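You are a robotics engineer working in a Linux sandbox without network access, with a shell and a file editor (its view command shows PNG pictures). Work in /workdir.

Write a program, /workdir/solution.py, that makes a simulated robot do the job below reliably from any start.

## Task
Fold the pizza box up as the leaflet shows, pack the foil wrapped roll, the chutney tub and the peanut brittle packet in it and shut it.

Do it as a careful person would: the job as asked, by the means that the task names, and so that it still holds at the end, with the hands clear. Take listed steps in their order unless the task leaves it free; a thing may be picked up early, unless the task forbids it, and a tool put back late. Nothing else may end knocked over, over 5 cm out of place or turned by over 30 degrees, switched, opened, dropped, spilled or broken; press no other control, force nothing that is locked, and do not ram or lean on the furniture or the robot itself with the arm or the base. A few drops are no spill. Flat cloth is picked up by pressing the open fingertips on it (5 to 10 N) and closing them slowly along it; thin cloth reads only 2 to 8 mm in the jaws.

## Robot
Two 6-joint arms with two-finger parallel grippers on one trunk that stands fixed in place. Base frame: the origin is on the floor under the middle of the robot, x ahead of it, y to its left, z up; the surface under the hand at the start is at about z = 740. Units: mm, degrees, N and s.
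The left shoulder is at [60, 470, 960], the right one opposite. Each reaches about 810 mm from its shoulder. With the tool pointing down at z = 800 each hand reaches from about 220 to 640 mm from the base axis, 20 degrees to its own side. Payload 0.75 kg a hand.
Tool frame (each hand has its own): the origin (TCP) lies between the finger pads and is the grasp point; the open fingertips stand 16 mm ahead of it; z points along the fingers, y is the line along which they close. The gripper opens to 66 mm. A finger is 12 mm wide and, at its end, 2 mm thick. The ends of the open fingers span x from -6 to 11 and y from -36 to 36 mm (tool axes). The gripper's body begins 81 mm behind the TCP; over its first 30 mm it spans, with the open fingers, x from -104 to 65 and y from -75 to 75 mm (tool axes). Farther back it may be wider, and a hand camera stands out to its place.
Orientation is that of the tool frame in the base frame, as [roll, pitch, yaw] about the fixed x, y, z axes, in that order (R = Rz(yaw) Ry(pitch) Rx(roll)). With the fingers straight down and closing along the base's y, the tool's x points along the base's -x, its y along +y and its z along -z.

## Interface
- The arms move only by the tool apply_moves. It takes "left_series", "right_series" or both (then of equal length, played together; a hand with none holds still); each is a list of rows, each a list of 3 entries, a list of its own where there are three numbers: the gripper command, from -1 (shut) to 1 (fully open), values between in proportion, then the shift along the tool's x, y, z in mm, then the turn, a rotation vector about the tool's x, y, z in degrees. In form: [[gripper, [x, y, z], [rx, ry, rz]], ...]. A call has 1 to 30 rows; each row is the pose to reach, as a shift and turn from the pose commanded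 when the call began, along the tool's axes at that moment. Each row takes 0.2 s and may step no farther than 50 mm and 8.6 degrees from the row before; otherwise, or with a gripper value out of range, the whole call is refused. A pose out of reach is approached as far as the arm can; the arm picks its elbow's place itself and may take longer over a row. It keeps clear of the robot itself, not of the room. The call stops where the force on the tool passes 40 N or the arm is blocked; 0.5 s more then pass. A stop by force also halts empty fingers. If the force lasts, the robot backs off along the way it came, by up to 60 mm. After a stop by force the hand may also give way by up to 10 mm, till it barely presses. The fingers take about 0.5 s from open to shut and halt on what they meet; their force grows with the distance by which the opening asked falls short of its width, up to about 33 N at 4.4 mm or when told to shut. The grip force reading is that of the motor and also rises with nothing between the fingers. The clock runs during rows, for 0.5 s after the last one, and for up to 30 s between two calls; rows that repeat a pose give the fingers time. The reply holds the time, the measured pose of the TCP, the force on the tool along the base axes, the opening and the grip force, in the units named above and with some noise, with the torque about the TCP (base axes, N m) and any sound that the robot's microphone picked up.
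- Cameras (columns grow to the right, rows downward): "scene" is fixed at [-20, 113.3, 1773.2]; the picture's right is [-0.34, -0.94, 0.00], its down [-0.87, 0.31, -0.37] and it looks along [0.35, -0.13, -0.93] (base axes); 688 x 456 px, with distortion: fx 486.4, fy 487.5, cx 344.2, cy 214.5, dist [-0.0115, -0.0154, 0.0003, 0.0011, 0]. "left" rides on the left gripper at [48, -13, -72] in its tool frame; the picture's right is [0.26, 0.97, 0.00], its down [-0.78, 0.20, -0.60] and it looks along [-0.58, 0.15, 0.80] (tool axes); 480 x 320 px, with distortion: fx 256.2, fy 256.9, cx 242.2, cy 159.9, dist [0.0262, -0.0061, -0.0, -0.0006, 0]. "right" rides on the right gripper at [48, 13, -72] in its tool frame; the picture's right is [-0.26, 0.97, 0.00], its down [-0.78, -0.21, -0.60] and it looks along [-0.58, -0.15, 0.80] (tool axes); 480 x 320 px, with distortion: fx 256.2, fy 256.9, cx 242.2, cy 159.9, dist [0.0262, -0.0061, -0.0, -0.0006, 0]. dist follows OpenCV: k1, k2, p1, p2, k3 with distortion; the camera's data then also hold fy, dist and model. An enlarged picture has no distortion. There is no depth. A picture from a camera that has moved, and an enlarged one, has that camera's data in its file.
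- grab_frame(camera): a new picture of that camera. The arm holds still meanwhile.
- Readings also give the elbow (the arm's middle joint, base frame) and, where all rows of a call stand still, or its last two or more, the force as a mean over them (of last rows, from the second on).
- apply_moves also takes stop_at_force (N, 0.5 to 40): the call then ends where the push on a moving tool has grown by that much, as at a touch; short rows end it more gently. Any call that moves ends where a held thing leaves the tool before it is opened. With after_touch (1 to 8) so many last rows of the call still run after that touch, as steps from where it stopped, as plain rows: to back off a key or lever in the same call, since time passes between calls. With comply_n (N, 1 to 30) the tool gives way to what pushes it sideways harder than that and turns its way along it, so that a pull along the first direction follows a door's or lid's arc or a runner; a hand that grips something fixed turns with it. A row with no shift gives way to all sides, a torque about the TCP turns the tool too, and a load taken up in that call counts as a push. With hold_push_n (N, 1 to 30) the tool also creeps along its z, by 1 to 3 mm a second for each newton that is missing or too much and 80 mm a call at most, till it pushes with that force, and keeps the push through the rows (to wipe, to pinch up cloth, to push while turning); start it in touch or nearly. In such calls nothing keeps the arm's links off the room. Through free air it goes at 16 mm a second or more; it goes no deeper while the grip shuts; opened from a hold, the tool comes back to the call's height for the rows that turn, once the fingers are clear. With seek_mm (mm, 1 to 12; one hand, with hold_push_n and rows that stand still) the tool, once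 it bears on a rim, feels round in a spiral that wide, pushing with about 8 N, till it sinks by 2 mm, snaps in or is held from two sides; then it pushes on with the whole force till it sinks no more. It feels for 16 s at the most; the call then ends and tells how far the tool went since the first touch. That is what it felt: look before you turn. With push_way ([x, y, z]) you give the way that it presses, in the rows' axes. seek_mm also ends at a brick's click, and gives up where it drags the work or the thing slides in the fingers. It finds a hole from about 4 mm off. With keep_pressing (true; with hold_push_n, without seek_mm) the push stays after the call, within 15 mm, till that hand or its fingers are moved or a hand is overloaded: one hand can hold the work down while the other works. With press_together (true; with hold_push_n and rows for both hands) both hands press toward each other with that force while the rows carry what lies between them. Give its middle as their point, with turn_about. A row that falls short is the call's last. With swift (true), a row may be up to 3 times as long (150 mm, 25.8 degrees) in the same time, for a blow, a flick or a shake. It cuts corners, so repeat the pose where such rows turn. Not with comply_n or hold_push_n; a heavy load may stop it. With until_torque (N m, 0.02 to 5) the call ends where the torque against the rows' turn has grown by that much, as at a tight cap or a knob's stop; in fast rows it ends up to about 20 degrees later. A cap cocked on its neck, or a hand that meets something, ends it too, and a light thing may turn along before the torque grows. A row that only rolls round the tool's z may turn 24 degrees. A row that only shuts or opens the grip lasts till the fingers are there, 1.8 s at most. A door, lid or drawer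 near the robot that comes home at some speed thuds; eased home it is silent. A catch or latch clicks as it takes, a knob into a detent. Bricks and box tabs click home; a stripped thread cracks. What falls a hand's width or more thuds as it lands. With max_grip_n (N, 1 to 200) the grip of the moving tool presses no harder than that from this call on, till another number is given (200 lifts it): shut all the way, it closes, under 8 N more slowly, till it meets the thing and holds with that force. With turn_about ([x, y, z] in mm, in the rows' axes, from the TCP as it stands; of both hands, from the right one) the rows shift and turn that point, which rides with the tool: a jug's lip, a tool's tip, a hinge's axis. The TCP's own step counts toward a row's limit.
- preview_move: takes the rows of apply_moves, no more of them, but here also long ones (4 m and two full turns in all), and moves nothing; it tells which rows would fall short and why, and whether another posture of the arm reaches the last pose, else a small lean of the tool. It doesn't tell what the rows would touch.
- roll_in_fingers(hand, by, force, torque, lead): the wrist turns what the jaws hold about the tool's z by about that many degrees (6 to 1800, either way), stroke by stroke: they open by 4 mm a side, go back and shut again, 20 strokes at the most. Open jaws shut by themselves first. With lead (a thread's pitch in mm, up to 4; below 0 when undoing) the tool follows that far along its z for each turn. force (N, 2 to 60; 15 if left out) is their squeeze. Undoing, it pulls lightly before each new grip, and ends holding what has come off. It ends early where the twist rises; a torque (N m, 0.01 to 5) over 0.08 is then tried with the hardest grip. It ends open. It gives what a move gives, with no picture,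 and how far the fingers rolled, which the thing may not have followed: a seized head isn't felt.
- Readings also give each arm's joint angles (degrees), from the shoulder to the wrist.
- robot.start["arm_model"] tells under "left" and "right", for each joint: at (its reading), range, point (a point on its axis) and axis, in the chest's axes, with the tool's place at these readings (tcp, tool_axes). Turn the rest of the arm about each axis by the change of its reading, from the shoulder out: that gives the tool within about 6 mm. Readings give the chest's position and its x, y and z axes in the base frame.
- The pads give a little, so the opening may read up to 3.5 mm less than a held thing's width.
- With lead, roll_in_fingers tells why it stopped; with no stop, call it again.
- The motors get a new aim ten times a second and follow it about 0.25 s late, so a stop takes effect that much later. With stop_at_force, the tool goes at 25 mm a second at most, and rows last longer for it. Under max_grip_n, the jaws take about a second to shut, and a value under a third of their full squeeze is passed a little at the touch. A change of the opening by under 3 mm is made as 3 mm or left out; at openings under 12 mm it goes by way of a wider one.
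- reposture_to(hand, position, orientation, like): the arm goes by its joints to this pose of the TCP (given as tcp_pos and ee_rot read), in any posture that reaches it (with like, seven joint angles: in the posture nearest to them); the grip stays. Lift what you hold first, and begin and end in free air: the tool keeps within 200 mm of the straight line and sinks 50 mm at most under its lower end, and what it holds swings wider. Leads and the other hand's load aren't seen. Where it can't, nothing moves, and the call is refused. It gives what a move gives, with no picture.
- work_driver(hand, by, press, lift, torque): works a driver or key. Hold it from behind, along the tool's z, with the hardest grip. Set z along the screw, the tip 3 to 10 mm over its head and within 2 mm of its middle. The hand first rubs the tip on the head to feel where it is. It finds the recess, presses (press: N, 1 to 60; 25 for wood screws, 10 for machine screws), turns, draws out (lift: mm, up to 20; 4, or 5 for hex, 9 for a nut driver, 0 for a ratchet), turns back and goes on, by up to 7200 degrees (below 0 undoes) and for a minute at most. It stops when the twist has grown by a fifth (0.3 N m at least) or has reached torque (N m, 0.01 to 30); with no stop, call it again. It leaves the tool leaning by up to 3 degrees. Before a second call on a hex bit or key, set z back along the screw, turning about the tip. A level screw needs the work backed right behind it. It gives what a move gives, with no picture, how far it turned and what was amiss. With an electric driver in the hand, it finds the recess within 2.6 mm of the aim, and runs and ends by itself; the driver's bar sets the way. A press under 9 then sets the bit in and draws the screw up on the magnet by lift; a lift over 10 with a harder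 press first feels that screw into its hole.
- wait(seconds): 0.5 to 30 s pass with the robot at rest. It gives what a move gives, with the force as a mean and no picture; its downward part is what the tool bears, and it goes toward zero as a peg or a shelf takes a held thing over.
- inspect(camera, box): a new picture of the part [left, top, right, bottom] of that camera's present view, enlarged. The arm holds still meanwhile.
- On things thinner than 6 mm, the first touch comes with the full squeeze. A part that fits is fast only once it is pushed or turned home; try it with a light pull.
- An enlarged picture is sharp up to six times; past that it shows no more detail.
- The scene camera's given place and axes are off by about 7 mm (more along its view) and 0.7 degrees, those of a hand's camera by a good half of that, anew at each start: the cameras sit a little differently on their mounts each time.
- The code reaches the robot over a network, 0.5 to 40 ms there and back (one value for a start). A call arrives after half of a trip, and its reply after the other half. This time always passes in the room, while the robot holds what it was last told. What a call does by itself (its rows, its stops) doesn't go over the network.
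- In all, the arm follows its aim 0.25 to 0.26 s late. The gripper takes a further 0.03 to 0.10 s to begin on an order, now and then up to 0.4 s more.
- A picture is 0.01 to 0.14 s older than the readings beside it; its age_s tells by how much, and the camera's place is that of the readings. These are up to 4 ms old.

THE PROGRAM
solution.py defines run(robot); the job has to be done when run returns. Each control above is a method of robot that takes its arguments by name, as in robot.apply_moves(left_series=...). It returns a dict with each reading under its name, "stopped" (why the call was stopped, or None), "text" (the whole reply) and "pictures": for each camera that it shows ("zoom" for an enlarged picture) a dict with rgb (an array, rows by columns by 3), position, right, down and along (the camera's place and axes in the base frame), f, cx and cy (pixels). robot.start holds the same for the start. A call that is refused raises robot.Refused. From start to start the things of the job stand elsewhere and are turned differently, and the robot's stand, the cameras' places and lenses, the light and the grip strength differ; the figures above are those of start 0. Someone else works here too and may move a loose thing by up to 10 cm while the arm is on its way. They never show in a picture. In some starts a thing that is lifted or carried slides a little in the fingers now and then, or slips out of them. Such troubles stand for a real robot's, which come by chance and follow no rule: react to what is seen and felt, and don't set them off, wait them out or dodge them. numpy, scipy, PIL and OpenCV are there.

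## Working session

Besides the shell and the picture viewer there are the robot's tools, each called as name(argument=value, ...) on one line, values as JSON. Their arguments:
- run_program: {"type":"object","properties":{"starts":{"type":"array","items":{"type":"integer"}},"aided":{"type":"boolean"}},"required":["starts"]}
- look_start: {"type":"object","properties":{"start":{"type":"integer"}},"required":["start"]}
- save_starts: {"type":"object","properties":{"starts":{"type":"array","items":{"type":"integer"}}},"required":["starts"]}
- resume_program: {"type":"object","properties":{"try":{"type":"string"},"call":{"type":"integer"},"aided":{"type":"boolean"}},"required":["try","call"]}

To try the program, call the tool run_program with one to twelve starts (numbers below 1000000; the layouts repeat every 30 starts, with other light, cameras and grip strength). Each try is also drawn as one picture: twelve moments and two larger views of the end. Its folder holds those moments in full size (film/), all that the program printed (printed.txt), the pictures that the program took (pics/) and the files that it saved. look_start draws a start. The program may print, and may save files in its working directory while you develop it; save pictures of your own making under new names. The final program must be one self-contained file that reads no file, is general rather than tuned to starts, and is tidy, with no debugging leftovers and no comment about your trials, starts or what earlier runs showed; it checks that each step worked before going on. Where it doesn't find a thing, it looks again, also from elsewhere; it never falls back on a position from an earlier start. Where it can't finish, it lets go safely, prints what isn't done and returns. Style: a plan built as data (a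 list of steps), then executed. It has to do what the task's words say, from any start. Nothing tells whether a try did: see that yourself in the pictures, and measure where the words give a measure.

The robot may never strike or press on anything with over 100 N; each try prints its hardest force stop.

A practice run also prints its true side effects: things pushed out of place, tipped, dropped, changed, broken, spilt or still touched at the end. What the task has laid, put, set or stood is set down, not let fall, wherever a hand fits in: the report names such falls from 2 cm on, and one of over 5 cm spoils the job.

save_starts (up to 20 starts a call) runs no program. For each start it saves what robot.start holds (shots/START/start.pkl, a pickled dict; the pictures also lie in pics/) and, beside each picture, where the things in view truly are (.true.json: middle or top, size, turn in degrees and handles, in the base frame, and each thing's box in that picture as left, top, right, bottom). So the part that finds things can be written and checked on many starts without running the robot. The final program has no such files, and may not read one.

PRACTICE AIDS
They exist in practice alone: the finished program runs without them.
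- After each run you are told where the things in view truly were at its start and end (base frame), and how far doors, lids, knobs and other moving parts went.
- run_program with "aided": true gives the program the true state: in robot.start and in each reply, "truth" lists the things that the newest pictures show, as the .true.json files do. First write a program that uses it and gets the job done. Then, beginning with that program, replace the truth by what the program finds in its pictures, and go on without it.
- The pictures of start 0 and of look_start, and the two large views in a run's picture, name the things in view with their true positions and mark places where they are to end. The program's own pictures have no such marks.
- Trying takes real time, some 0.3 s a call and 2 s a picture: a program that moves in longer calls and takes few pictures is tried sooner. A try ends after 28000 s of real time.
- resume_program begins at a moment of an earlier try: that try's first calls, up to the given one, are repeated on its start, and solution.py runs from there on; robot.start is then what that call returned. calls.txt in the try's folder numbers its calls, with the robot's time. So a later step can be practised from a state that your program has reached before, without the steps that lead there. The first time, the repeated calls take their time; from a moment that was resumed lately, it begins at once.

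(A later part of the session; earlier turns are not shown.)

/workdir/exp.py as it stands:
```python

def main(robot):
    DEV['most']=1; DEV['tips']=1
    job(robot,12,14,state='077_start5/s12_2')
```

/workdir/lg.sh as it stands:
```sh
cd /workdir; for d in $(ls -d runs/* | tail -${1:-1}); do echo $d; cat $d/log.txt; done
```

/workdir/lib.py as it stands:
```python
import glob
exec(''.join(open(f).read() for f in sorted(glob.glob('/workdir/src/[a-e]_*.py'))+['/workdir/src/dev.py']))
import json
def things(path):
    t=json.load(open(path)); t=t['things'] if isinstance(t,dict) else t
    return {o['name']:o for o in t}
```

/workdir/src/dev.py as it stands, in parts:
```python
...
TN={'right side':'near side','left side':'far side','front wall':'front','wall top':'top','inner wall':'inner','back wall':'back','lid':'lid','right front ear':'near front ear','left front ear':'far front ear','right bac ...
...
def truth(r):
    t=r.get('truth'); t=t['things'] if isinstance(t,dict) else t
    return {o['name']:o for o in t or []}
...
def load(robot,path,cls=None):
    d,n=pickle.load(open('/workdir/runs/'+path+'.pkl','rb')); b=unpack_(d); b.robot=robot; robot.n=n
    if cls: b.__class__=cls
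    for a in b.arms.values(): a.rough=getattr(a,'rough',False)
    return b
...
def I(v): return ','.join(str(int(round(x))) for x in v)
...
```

```bash
sh /workdir/lg.sh | cut -c1-160
```

```text
runs/078_start5
== 12.1 bend the creases of the front wall (call 361, 0s)
== 13.1 fold the front wall up (call 361, 0s)
364 pin r 27,-30,3 -33,-30,3 e -3,-2,-3 w 59.8 0.2 | 370,-106,741 -1 t0 ns=83 fs=82 front=8 inner=84 nfe=81 ffe=83 nbe=83 fbe=84 
365 look 98 372,-105,-0 e2,1,1 ns=84/83 fs=83/82 front=8/8 top=5/1 inner=82/84 nfe=85/81 ffe=87/83 nbe=85/83 fbe=85/84
371 under l 31,139,2 31,93,47 e 6,7,-1 w 64.1 0.0 | 
373 up l 29,90,41 30,45,87 e 5,4,0 w 64.4 1.1 | 371,-106,741 -1 t0 ns=81 front=84 nfe=88 ffe=88 
380 look 98/87 98/88 372,-105,-0 e1,0,1 ns=83/81 front=47/46
== 14.1 fold the inner wall down into its slots (call 383, 882s)
384 look 97 372,-105,-0 e1,0,1
389 hold r 23,-59,43 -23,-59,42 e 0,1,-3 w 46.4 0.0 | 371,-105,742 -1 t0 ns=90 fs=90 front=44 ffe=86 
393 up l 27,90,38 28,56,71 e 3,2,-2 w 47.9 0.0 | 371,-105,742 -1 t1 front=83 ffe=89 nbe=81 fbe=82 
394 (3, 85, 36, 0) l 27,91,37 28,51,63 e 3,3,1 w 47.9 0.6 | 371,-105,742 -1 t0 front=81 top=2 inner=94 
395 (5, 102, 33, 1) l 28,88,33 28,53,50 e 3,1,0 w 39.2 0.1 | 371,-105,741 -1 t0 front=85 inner=108 
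396 (8, 120, 29, 3) l 28,89,31 28,58,40 e 3,1,2 w 32.0 1.7 | top=5 inner=125 
397 (12, 138, 24, 5) l 25,86,27 25,64,32 e 0,-1,4 w 22.0 2.0 | front=90 top=7 inner=141 nfe=90 
398 (25, 140, 20, 6) l 24,85,27 24,67,31 e -1,-4,7 w 18.4 14.2 | top=13 nbe=79 fbe=80 
400 shut l 24,85,26 24,77,26 e -1,-3,8 w 7.9 22.7 | 370,-105,741 0 t0 fs=92 top=58 inner=122 
409 touch r -56,82,56 -56,82,56 e -1,1,0 w 0.0 0.0 | 370,-105,742 -1 t1 top=59 
411 18 r -56,83,56 -56,83,56 e -1,2,2 w 0.0 0.0 | 372,-103,742 0 t1 ns=88 fs=88 inner=116 
412 23 r -56,82,55 -56,82,55 e -1,1,1 w 0.0 0.0 | 372,-102,742 1 t0 top=69 inner=110 
413 28 r -56,83,55 -56,83,55 e -1,2,1 w 0.0 0.0 | 
414 33 r -56,82,55 -56,82,55 e -1,1,1 w 0.0 0.2 | 
415 38 r -56,83,55 -56,83,55 e -1,2,1 w 0.0 0.1 | 
416 pressed r -56,83,55 -56,83,55 e -1,2,1 w 0.0 0.1 | 
423 touch r -54,78,55 -54,78,55 e 1,0,-1 w 0.0 0.0 | 372,-103,742 0 t0 top=63 inner=117 
425 18 r -56,74,45 -56,74,45 e -1,-4,-9 w 0.0 0.1 | 371,-101,742 0 t0 top=58 inner=120 
426 23 r -58,69,35 -58,69,35 e -3,-9,-19 w 0.0 0.1 | 
427 28 r -59,66,31 -59,66,31 e -4,-12,-23 w 0.0 0.1 | 372,-101,742 0 t1 
428 33 r -58,64,30 -58,64,30 e -3,-14,-24 w 0.0 0.2 | 371,-101,742 0 t1 
429 38 r -57,62,28 -57,62,28 e -2,-16,-26 w 0.0 0.1 | 
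430 pressed r -57,62,28 -57,62,28 e -2,-16,-26 w 0.0 0.1 | 
435 touch r -54,85,56 -54,85,56 e 1,1,0 w 0.0 0.0 | 371,-101,742 -1 t0 top=60 
437 18 r -54,85,55 -54,85,55 e 1,1,1 w 0.0 0.2 | 371,-100,742 -1 t0 top=64 inner=115 
438 23 r -54,85,54 -54,85,54 e 1,1,0 w 0.0 0.1 | top=74 inner=106 
TEXT 439 ['heard: click, click']
439 28 r -54,84,53 -54,84,53 e 1,0,-1 w 0.0 0.0 | top=81 inner=100 
440 33 r -55,84,53 -55,84,53 e 0,0,-1 w 0.0 0.1 | 
441 38 r -55,84,52 -55,84,52 e 0,0,-2 w 0.0 0.0 | 371,-100,741 -1 t0 top=88 inner=93 
442 pressed r -55,84,52 -55,84,52 e 0,0,-2 w 0.0 0.1 | top=92 inner=89 
TROUBLE 445 the left hand cannot reach [400. -22. 844.]
448 look 77 373,-99,-1 e2,1,-0 nbe=85/79
== 14.2 fold the inner wall down into its slots (call 448, 1010s)
enough
END sim 1009.7 real 96 cpu 3
```

```bash
cd /workdir && python3 - <<'EOF'
from lib import *
c=pickle.load(open('runs/078_start5/calls.pkl','rb'))
for n in [409,410,411,412,413,414,415,416,435,436,437,438,439,440,441,442]:
    name,kw,r=c[n-362]; T=truth(r); a={v:T['pizza box '+k]['now'] for k,v in TN.items() if 'pizza box '+k in T}
    print(n,'R',I(r['right_contact_force']),'L',I(r['left_contact_force']),r['left_grip_width'],r['left_grip_force'],np.array(r['left_tcp_pos']),np.array(r['right_tcp_pos']),[a.get(k) for k in('front','top','inner','near side','far side','near front ear','far front ear')],T['pizza box']['tilt'])
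EOF
```

```text
409 R -2,-3,9 L 2,-2,6 7.9 23.3 [399.6 -22.  779.7] [312.9 -25.5 811.1] [90.5, 59.4, 120.0, 91.5, 91.6, 90.0, 90.0] 1
410 R -1,-6,7 L 8,-11,2 9.0 7.1 [399.4 -20.6 776.1] [313.1 -25.5 811.3] [90.5, 58.8, 120.2, 89.9, 89.8, 90.0, 90.0] 0
411 R 1,2,15 L 3,-6,1 13.0 1.0 [399.8 -19.3 774.5] [313.  -24.3 811. ] [90.2, 60.4, 116.0, 88.0, 88.0, 89.7, 89.7] 1
412 R -4,-8,21 L 2,-3,1 10.4 1.2 [399.3 -19.4 774.7] [312.9 -24.8 810.2] [90.0, 69.2, 109.5, 88.3, 88.3, 89.6, 89.6] 0
413 R -1,-1,28 L 0,-3,0 10.4 1.1 [399.4 -19.3 774.6] [313.  -24.8 810.1] [89.9, 69.4, 109.3, 88.3, 88.3, 89.6, 89.6] 0
414 R -2,-5,30 L 2,-3,1 10.4 0.8 [399.4 -19.3 774.5] [312.9 -24.8 810.1] [89.9, 69.4, 109.3, 88.3, 88.3, 89.6, 89.6] 0
415 R 2,6,36 L 1,-3,1 10.4 0.7 [399.5 -19.3 774.4] [313.  -24.7 809.9] [89.9, 69.5, 109.2, 88.3, 88.3, 89.6, 89.6] 0
416 R 1,5,35 L 1,-1,1 10.4 0.6 [399.5 -19.3 774.2] [312.9 -24.8 809.9] [89.9, 69.5, 109.2, 88.3, 88.3, 89.6, 89.6] 0
435 R 0,3,7 L 0,-1,0 7.9 25.4 [400.4 -18.4 774.4] [314.6 -22.4 811.3] [90.5, 59.9, 119.6, 87.9, 87.9, 90.0, 90.0] 0
436 R 1,1,8 L 11,-18,-1 10.1 0.9 [400.2 -18.4 770.4] [314.7 -22.  811.1] [90.4, 60.1, 118.2, 88.0, 88.0, 89.9, 89.9] 0
437 R -1,0,14 L 9,-14,-1 9.7 0.0 [400.1 -18.2 770.2] [314.7 -21.9 810.7] [90.2, 64.0, 115.0, 88.1, 88.1, 89.8, 89.8] 0
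438 R 0,0,18 L 8,-13,-2 9.7 0.5 [400.  -18.1 770.1] [314.6 -22.7 809.6] [90.1, 73.7, 106.1, 88.5, 88.5, 89.7, 89.7] 0
439 R 0,-1,24 L 8,-11,-2 9.7 0.3 [400.  -18.1 770.1] [314.6 -23.  808.7] [90.1, 80.7, 99.7, 88.9, 88.9, 89.8, 89.8] 0
440 R -2,-4,28 L 6,-10,-2 10.1 0.5 [399.8 -18.  770. ] [314.5 -23.3 808.5] [90.4, 82.1, 98.3, 88.9, 88.9, 90.0, 90.0] 0
441 R -3,-7,32 L 6,-8,-1 9.7 1.0 [399.7 -18.4 769.8] [314.4 -23.5 807.7] [90.5, 87.8, 92.7, 89.1, 89.1, 90.0, 90.0] 0
442 R -2,-7,32 L 4,-7,-1 9.7 0.5 [399.6 -18.3 769.9] [314.4 -23.5 807.2] [90.5, 91.8, 88.8, 89.5, 89.5, 90.0, 90.0] 0
```

```bash
cd /workdir && wc -l src/*.py && cat mk.sh x.sh sl.sh lg.sh
```

```text
  219 src/a_geom.py
  438 src/b_vision.py
  261 src/c_motion.py
  360 src/d_fold.py
  131 src/dev.py
  466 src/e_job.py
 1875 total
cd /workdir; cat src/[a-c]_*.py $(ls src/d_*.py src/e_*.py 2>/dev/null) src/dev.py ${1:-exp.py} > solution.py; python3 -m py_compile solution.py
# usage: x.sh first last [state] [most] [tips]
cd /workdir; S=None; [ -n "$3" ] && [ "$3" != "-" ] && S="'$3'"
printf "\ndef main(robot):\n    DEV['most']=${4:-1}; DEV['tips']=${5:-1}\n    job(robot,$1,$2,state=$S)\n" > exp.py; sh mk.sh
cd /workdir; for d in $(ls -d runs/* | tail -${1:-1}); do echo $d; grep -E "^== [0-9]+\.[2-9]|TROUBLE|FAILED|DONE|enough|END|Error|File|CLEAR.* -?[0-9] at" $d/log.txt | cut -c1-170; done
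cd /workdir; for d in $(ls -d runs/* | tail -${1:-1}); do echo $d; cat $d/log.txt; done
```

```bash
cd /workdir && cat src/a_geom.py src/c_motion.py
```

```text
import re
from collections import namedtuple
from itertools import product

import cv2
import numpy as np
from scipy.ndimage import map_coordinates
from scipy.spatial import cKDTree
from scipy.spatial.transform import Rotation

TABLE = 740.0
CARD = 2.8
HANDS = ("left", "right")
TIP = np.array([2.5, 0.0, 16.0])      # middle of the shut fingertips, tool frame
JAW = 66.0


class Trouble(Exception):
    """A step cannot be finished."""


# ---------------------------------------------------------------- poses

def vec(*a):
    return np.array(a, float)


def unit(v):
    return np.asarray(v, float) / np.linalg.norm(v)


def rodrigues(v):
    return cv2.Rodrigues(np.asarray(v, float))[0]


def rotvec(R):
    return Rotation.from_matrix(R).as_rotvec()


def spin(axis, degrees):
    return rodrigues(np.radians(degrees) * unit(axis))


def pose(p=(0, 0, 0), R=np.eye(3)):
    T = np.eye(4)
    T[:3, :3], T[:3, 3] = R, p
    return T


def nudge(x):
    """Pose from a shift and a rotation vector."""
    return pose(x[:3], rodrigues(x[3:6]))


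def hinge(point, axis, degrees):
    R = spin(axis, degrees)
    return pose(point - R @ point, R)


def apply(T, P):
    return np.asarray(P, float) @ T[:3, :3].T + T[:3, 3]


def aim(along, camera_side):
    """Tool axes with the fingers pointing `along` and the hand's camera toward `camera_side`."""
    z = unit(along)
    x = unit(camera_side - z * (z @ camera_side))
    return np.c_[x, np.cross(z, x), z]


def blend(A, B, t):
    turn = rodrigues(t * rotvec(A[:3, :3].T @ B[:3, :3]))
    return pose(A[:3, 3] + t * (B[:3, 3] - A[:3, 3]), A[:3, :3] @ turn)


def gap(A, B):
    """Distance (mm) and angle (degrees) between two poses."""
    return np.linalg.norm(A[:3, 3] - B[:3, 3]), np.degrees(np.linalg.norm(rotvec(A[:3, :3].T @ B[:3, :3])))


X, Y, Z = np.eye(3)
DOWN = aim(-Z, -X)
inv = np.linalg.inv


# ---------------------------------------------------------------- the blank
# Box frame: origin under the middle of the floor panel, y toward the front wall, z up.

def both_halves(half):
    return half + [(-x, y) for x, y in half[::-1]]


def make_panels():
    """name -> (parent, point on the crease, crease axis, outline when flat)"""
    panels = {
        "floor": (None, None, None, both_halves([(81.5, -86.5), (81.5, 86.5)])),
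        "front": ("floor", (0, 86.5), X, both_halves([(81.5, 86.5), (82.7, 93), (82.7, 137.6)])),
        "top": ("front", (0, 137.6), X, both_halves([(78.5, 137.6), (78.5, 144.3)])),
        "inner": ("top", (0, 144.3), X, both_halves(
            [(78.5, 144.3), (75.5, 192), (62, 192), (60, 195), (30, 195), (28, 192)])),
        "back": ("floor", (0, -86.5), -X, both_halves([(81, -137.7), (81, -86.5)])),
        "lid": ("back", (0, -137.7), -X, both_halves([(77, -300), (77, -137.7)])),
        "flap": ("lid", (0, -300), -X, both_halves([(60, -343), (71.5, -300)])),
    }
    side = [(81.5, -83.2), (132, -83.2), (132, 83.2), (81.5, 83.2)]
    ear = [(84.7, 83.2), (130.2, 83.2), (130.2, 121), (120.2, 142), (84.7, 142)]
    wing = [(77, -293), (119.6, -277), (119.6, -191), (111, -175), (101, -160), (92, -150.5), (84, -145.5), (77, -144)]
    for s, name in SIDES.items():
        def put(points, sy=1):
            return [(s * x, sy * y) for x, y in points][::s * sy]
        panels[name + " side"] = ("floor", (s * 81.5, 0), -s * Y, put(side))
        panels[name + " front ear"] = (name + " side", (0, 83.2), X, put(ear))
        panels[name + " back ear"] = (name + " side", (0, -83.2), -X, put(ear, -1))
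        panels[name + " wing"] = ("lid", (s * 77, 0), -s * Y, put(wing))
    return panels


SIDES = {1: "far", -1: "near"}
PANELS = make_panels()
CREASES = list(PANELS)[1:]
SLOTS = [[(s * x, y) for x, y in [(26.5, 77), (26.5, 81.5), (63, 81.5), (63, 77)]][::s] for s in SIDES]


def panel_poses(angles):
    """Where each flat panel has gone, in the box frame, at these crease angles."""
    poses = {"floor": np.eye(4)}
    for name in CREASES:
        parent, point, axis, _ = PANELS[name]
        poses[name] = poses[parent] @ hinge(vec(*point, CARD / 2), axis, angles.get(name, 0.0))
    return poses


def carried_by(name, crease):
    return name is not None and (name == crease or carried_by(PANELS[name][0], crease))


def sample_edges():
    points, tangents, owners = [], [], []
    for i, (name, panel) in enumerate(PANELS.items()):
        for outline in [panel[3]] + (SLOTS if name == "floor" else []):
            outline = np.array(outline, float)
            for a, b in zip(outline, np.roll(outline, -1, 0)):
                n = max(1, int(np.linalg.norm(b - a) / 1.5))
                for z in (0, CARD):
                    points += [[*(a + (k + 0.5) / n * (b - a)), z] for k in range(n)]
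                    tangents += [[*unit(b - a), 0]] * n
                    owners += [i] * n
    return np.array(points), np.array(tangents), np.array(owners)


EDGE_POINTS, EDGE_TANGENTS, EDGE_OWNERS = sample_edges()
CARRIED = np.array([[carried_by(name, crease) for crease in CREASES] for name in PANELS])


# ---------------------------------------------------------------- the arms

class Chain:
    """Kinematics of one arm; joint angles in degrees."""
    USED = [0, 1, 3, 4, 5, 6]
    GIVE = vec(0.2, 0.15, 0.1, 0.57, 0.33, 0.5)             # degrees per N m
    FRICTION = vec(0.13, 0.12, 0.19, 0.19, 0.18, 0.15)      # degrees
    FRICTION_PER_LOAD = vec(0, 0.095, 0.07, 0, 0, 0)

    def __init__(self, model, chest):
        def pick(key):
            return np.array(model[key], float)[self.USED]
        self.zero, self.range = pick("at"), pick("range")
        self.points = pick("point") + chest
        self.axes = np.array([unit(a) for a in pick("axis")])
        self.tool = pose(model["tcp"] + chest, Rotation.from_matrix(np.transpose(model["tool_axes"])).as_matrix())

    def forward(self, q):
        """Tool pose, and a point on and the direction of each joint axis."""
        T, points, axes = np.eye(4), [], []
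        for point, axis, angle in zip(self.points, self.axes, q - self.zero):
            points.append(apply(T, point))
            axes.append(T[:3, :3] @ axis)
            T = T @ hinge(point, axis, angle)
        return T @ self.tool, np.array(points), np.array(axes)

    def solve(self, goal, q):
        """Joint angles near q that reach the goal, or None."""
        q = np.array(q, float)
        for _ in range(40):
            T, points, axes = self.forward(q)
            miss = np.r_[goal[:3, 3] - T[:3, 3], 200 * cv2.Rodrigues(goal[:3, :3] @ T[:3, :3].T)[0].ravel()]
            if np.linalg.norm(miss) < 0.05:
                return q
            J = np.r_[np.cross(axes, T[:3, 3] - points).T, 200 * axes.T]
            step = np.linalg.solve(J.T @ J + 10 * np.eye(6), J.T @ miss)
            q += np.degrees(step * min(1, 0.3 / np.abs(step).max()))
        return None

    def lag(self, q, push):
        """Degrees by which each joint gives under the arm's weight and a push (N) of the fingertips,
        and by which friction holds it back."""
        T, points, axes = self.forward(q)
        loads = [(points[1:3].mean(0), -7.8 * Z), (points[2:4].mean(0), -4.9 * Z), (points[3:5].mean(0), -3.9 * Z),
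                 (points[4] + 100 * T[:3, 2], -6.6 * Z), (apply(T, TIP), -push)]
        torque = vec(*(sum(np.cross(at - points[j], force) @ axes[j] for at, force in loads[max(j - 1, 0):]) / 1000
                       for j in range(6)))
        return self.GIVE * torque, self.FRICTION + self.FRICTION_PER_LOAD * np.abs(torque)

    def natural(self, goal):
        """A first guess at the elbow-up posture for a goal."""
        reach = apply(goal, (0, 0, -200)) - self.points[1]
        start = self.points[4] - self.points[1]
        swing = np.degrees(np.arctan2(np.cross(start, reach)[2], start[:2] @ reach[:2])) * self.axes[0][2]
        q = vec(self.zero[0] + swing, 30, 85, 0, 65, 0)
        T, _, axes = self.forward(q)
        q[5] = np.degrees(np.arctan2(np.cross(T[:3, 0], goal[:3, 0]) @ axes[5], T[:3, 0] @ goal[:3, 0]))
        return q

    def margin(self, q):
        """Degrees left to the nearest joint limit or to a straight elbow."""
        if q is None:
            return -90.0
        return min((q - self.range[:, 0]).min(), (self.range[:, 1] - q).min(), q[2] - 20)


# ---------------------------------------------------------------- the robot

# A waypoint: tool pose, jaw opening, push of the fingertips (N); None keeps what was.
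To = namedtuple("To", "pose jaw push by_joints", defaults=(None, None, None, False))
FREE = np.zeros(3)
REST = {"left": pose((270, 500, 1000), DOWN), "right": pose((270, -560, 1000), DOWN)}
SIDE = {"left": 1, "right": -1}
OTHER = {"left": "right", "right": "left"}
HULL = np.array([(x, y, z) for xs, ys, zs in (((-20, 20), (-78, 78), (-72, -100)), ((58,), (-25, 25), (-68, -92)),
                                              ((-104,), (-22, 22), (-100, -150)))
                 for x in xs for y in ys for z in zs], float)      # corners of the gripper's body


def finger(R, point, width=0.0, which=0):
    """Tool pose that puts the inner end of one fingertip (which: +1, -1; 0 for the middle) at a point."""
    return pose(point - R @ (TIP + which * width / 2 * Y), R)


class Arm:
    """What one arm has been told."""

    def __init__(self, chain, q):
        self.chain, self.jaw = chain, JAW
        self.restart(q)
        self.halted(q)

    def restart(self, q):
        """Go on from where the arm stands."""
        self.wanted, self.push, self.way, self.trim = q, FREE, np.zeros(6), np.zeros(6)
        self.aim = q - self.chain.lag(q, FREE)[0]

    def halted(self, q):
        """After a stop the robot commands what holds the arm where it is; that is known only roughly."""
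        self.sent, self.rough = self.chain.forward(q - self.chain.lag(q, FREE)[0])[0], True

    def command(self, q, push):
        """The pose to ask for so that the joints come to q in spite of load and friction."""
        give, friction = self.chain.lag(q, push)
        self.way = np.clip(self.way + (q - give - self.aim) / 0.15, -1, 1)
        self.wanted, self.push, self.aim = q, push, q - give
        return self.chain.forward(self.aim + friction * self.way + self.trim)[0]


class Body:
    """The robot, driven in true coordinates."""

    def __init__(self, robot):
        self.robot, self.reply = robot, robot.start
        chest = np.array(robot.start["chest position"], float)
        self.chains = {h: Chain(robot.start["arm_model"][h], chest) for h in HANDS}
        self.arms = {h: Arm(self.chains[h], self.q(h)) for h in HANDS}
        for hand in HANDS:
            self.confirm(hand)
        self.belief = Belief(self.chains)
        self.overview = View("scene", robot.start["pictures"]["scene"])
        self.leaflet, self.heard = np.zeros((0, 2)), ""

    def q(self, hand):
        return np.array(self.reply[hand + "_joint angles"], float)[Chain.USED]

    def read(self, hand):
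        R = Rotation.from_euler("xyz", self.reply[hand + "_ee_rot"], degrees=True).as_matrix()
        return pose(self.reply[hand + "_tcp_pos"], R)

    def tool(self, hand):
        return self.belief.correction(hand, self.q(hand)) @ self.read(hand)

    def goal(self, hand):
        q = self.arms[hand].wanted
        return self.belief.correction(hand, q) @ self.chains[hand].forward(q)[0]

    def width(self, hand):
        return self.reply[hand + "_grip_width"]

    def posture(self, hand, goal):
        """Joint readings for a goal in the elbow-up posture, or None."""
        q = self.belief.joints_for(hand, goal, self.chains[hand].natural(goal))
        if q is not None:
            q[5] = (q[5] + 180) % 360 - 180
        return q

    def leaflet_foot(self, low, high):
        """The least x that the leaflet takes up between these y."""
        x, y = self.leaflet.T
        return x[(y > low) & (y < high)].min(initial=1000.0)

    def roomy(self, goal):
        """Whether the gripper's body is clear of the table, the robot's own plate and the leaning leaflet."""
        return all(z > TABLE + 28 and (x > 188 or z > 842) and x < self.leaflet_foot(y - 30, y + 30) + (z - TABLE) / 2 - 10
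                   for x, y, z in apply(goal, HULL))

    def can(self, hand, *goals):
        """Whether the hand can go through these poses."""
        if not all(map(self.roomy, goals)):
            return False
        q = self.posture(hand, goals[0])
        for goal in goals[1:]:
            if self.chains[hand].margin(q) > 4:
                q = self.belief.joints_for(hand, goal, q)
        return self.chains[hand].margin(q) > 4

    def rows(self, hand, path, pace):
        """Waypoints cut into steps of (joint readings, opening, push)."""
        arm, rows = self.arms[hand], []
        here, q, jaw, push = self.goal(hand), arm.wanted, arm.jaw, arm.push
        for to in path:
            goal, new_jaw, new_push = (old if new is None else new for old, new in zip((here, jaw, push), to))
            far, turn = gap(here, goal)
            far = max(far, np.linalg.norm(new_push - push))
            if to.by_joints:
                arm.trim = np.zeros(6)
                end = self.posture(hand, goal)
                n = 1 if end is None else int(max(far / pace, np.abs(end - q).max() / 5, turn / 5)) + 1
                steps = [end] if end is None else list(np.linspace(q, end, n + 1)[1:])
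            else:
                n, steps = int(max(far / pace, turn / min(6, pace / 2))) + 1, []
                for i in range(n):
                    steps.append(q if q is None else self.belief.joints_for(hand, blend(here, goal, (i + 1) / n), q))
                    q = steps[-1]
            if min(map(arm.chain.margin, steps)) < 0:
                raise Trouble(f"the {hand} hand cannot reach {goal[:3, 3].round()}")
            shares = np.arange(1, n + 1) / n
            rows += [(step, jaw + (new_jaw - jaw) * t, push + (new_push - push) * t) for step, t in zip(steps, shares)]
            here, q, jaw, push = goal, steps[-1], new_jaw, new_push
        return rows

    def move(self, paths, pace=30.0, carrying=False, **options):
        """Run the hands' waypoints together. Unless a thing is being carried, card that slips from between the
        fingers is no reason to stop."""
        for h, path in paths.items():
            if path[0].by_joints and self.arms[h].rough:
                self.confirm(h)
        plans = {h: self.rows(h, path, pace) for h, path in paths.items()}
        watch(self, plans)
        still = {h: (arm.sent, arm.jaw) for h, arm in self.arms.items()}
        rows = []
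        for i in range(max(map(len, plans.values()))):
            steps = {h: plan[min(i, len(plan) - 1)] for h, plan in plans.items()}
            rows.append({**still, **{h: (self.arms[h].command(q, push), jaw) for h, (q, jaw, push) in steps.items()}})
        hands, slips = list(plans), 0
        while rows:
            rows = self.in_small_steps(rows)
            done = self.send(hands, rows[:30], options)
            stopped = self.reply["stopped"]
            if stopped:
                hands, slips = HANDS, slips + 1
                for h, arm in self.arms.items():
                    arm.halted(self.q(h))
                if carrying or slips > 8 or "left the tool" not in stopped:
                    for h, arm in self.arms.items():
                        arm.restart(self.q(h))
                    raise Trouble(stopped.split(";")[0])
            rows = rows[done:]

    def confirm(self, hand):
        """In free air, make the robot's commanded pose exactly the one on record."""
        arm = self.arms[hand]
        turn = Rotation.from_matrix(arm.sent[:3, :3]).as_euler("xyz", degrees=True)
        self.reply = self.robot.reposture_to(hand=hand, position=arm.sent[:3, 3].tolist(), orientation=turn.tolist(),
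                                             like=self.reply[hand + "_joint angles"])
        arm.rough = False

    def in_small_steps(self, rows):
        last, steps = {h: arm.sent for h, arm in self.arms.items()}, []
        for row in rows:
            n = int(max(np.max(np.divide(gap(last[h], row[h][0]), (48, 8.3))) for h in HANDS)) + 1
            steps += [{h: (blend(last[h], row[h][0], (k + 1) / n), row[h][1]) for h in HANDS} for k in range(n)]
            last = {h: row[h][0] for h in HANDS}
        return steps

    def send(self, hands, rows, options):
        """One call of rows; gives how many of them were run."""
        series = {}
        for h in hands:
            arm, series[h + "_series"] = self.arms[h], []
            back = inv(arm.sent)
            for row in rows:
                arm.sent, arm.jaw = row[h]
                step = back @ arm.sent
                grip = float(np.clip(2 * arm.jaw / JAW - 1, -1, 1))
                series[h + "_series"].append([grip, step[:3, 3].tolist(), np.degrees(rotvec(step[:3, :3])).tolist()])
        self.reply = self.robot.apply_moves(**series, **options)
        self.listen()
        short = re.search(r"\w+ hand out of reach.*", self.reply["text"])
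        if short and not self.reply["stopped"]:
            self.reply["stopped"] = short[0]
        if not self.reply["stopped"]:
            return len(rows)
        row = re.search(r"row (\d+)", self.reply["stopped"])
        return int(row[1]) - 1 if row else len(rows) - 1

    def go(self, hand, *path, **options):
        self.move({hand: path}, **options)

    def listen(self):
        self.heard += " ".join(re.findall(r"heard:.*", self.reply["text"]))

    def dwell(self, seconds=6.0):
        self.reply = self.robot.wait(seconds=seconds)
        self.listen()

    def drawn_in(self, hand, goal):
        """A pose shifted toward the shoulder as far as it takes to reach it."""
        inward = unit((self.chains[hand].points[1] - goal[:3, 3]) * (1, 1, 0))
        options = (pose(shift * inward) @ goal for shift in range(0, 100, 10))
        return next((T for T in options if self.chains[hand].margin(self.posture(hand, T)) > 4), goal)

    def above(self, hand, goal):
        return self.drawn_in(hand, pose(max(0, TABLE + 160 - goal[2, 3]) * Z) @ goal)

    def reach(self, hand, to, grip=10):
        """Come down to a waypoint from above, with the grip limited to so many N from now on."""
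        self.go(hand, To(self.above(hand, to.pose), to.jaw, FREE, True), pace=45, max_grip_n=grip)
        self.go(hand, to)

    def rest(self, *hands):
        """Take the hands up and out of the scene camera's view of the table."""
        paths = {}
        for hand in hands:
            here = self.goal(hand)
            if gap(here, REST[hand])[0] > 30:
                up = self.above(hand, pose(max(0, TABLE + 150 - here[2, 3]) * SIDE[hand] * Y / 2) @ here)
                paths[hand] = To(up, None, FREE), To(REST[hand], JAW, FREE, True)
        if paths:
            self.move(paths, pace=45)

    def view_from(self, hand, target, R, nearest=200):
        """A picture of a point by a hand's camera, with about these tool axes, from as near as may be; or None."""
        back = np.cross(target - self.chains[hand].points[1], Z)
        for lean, distance in product((0, 12, 24, 36), range(nearest, 400, 30)):
            axes = spin(back, lean) @ R
            goal = pose(target - axes @ (vec(48, 0, -72) + distance * vec(-0.42, 0, 0.91)), axes)
            if goal[2, 3] > TABLE + 95 and self.can(hand, goal):
                self.reach(hand, To(goal, JAW))
                return self.picture(hand)
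        return None

    def settle(self, hand, within=1.2):
        """Work against friction until the hand stands at its goal."""
        arm = self.arms[hand]
        for _ in range(3):
            if np.linalg.norm(apply(self.tool(hand), TIP) - apply(self.goal(hand), TIP)) < within:
                break
            miss = np.clip(arm.wanted - self.q(hand), -1.5, 1.5)
            arm.trim = np.clip(arm.trim + 0.8 * miss, -0.8, 0.8)
            arm.way = np.where(np.abs(miss) > 0.15, np.sign(miss), arm.way)
            self.go(hand, To())

    def picture(self, camera):
        view = View(camera, self.robot.grab_frame(camera=camera)["pictures"][camera])
        if camera != "scene":
            view.q, view.width = self.q(camera), self.width(camera)
        return view

    def enlarged(self, points, margin=10):
        """An enlarged scene picture that holds these points."""
        uv = self.overview.pixels(apply(inv(self.belief.eye(self.overview)), points))
        size = self.overview.rgb.shape[1::-1]
        box = np.r_[np.clip(uv.min(0) - margin, 0, np.subtract(size, 40)), np.clip(uv.max(0) + margin, 40, size)]
        return View("scene", self.robot.inspect(camera="scene", box=[int(b) for b in box])["pictures"]["zoom"])
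```

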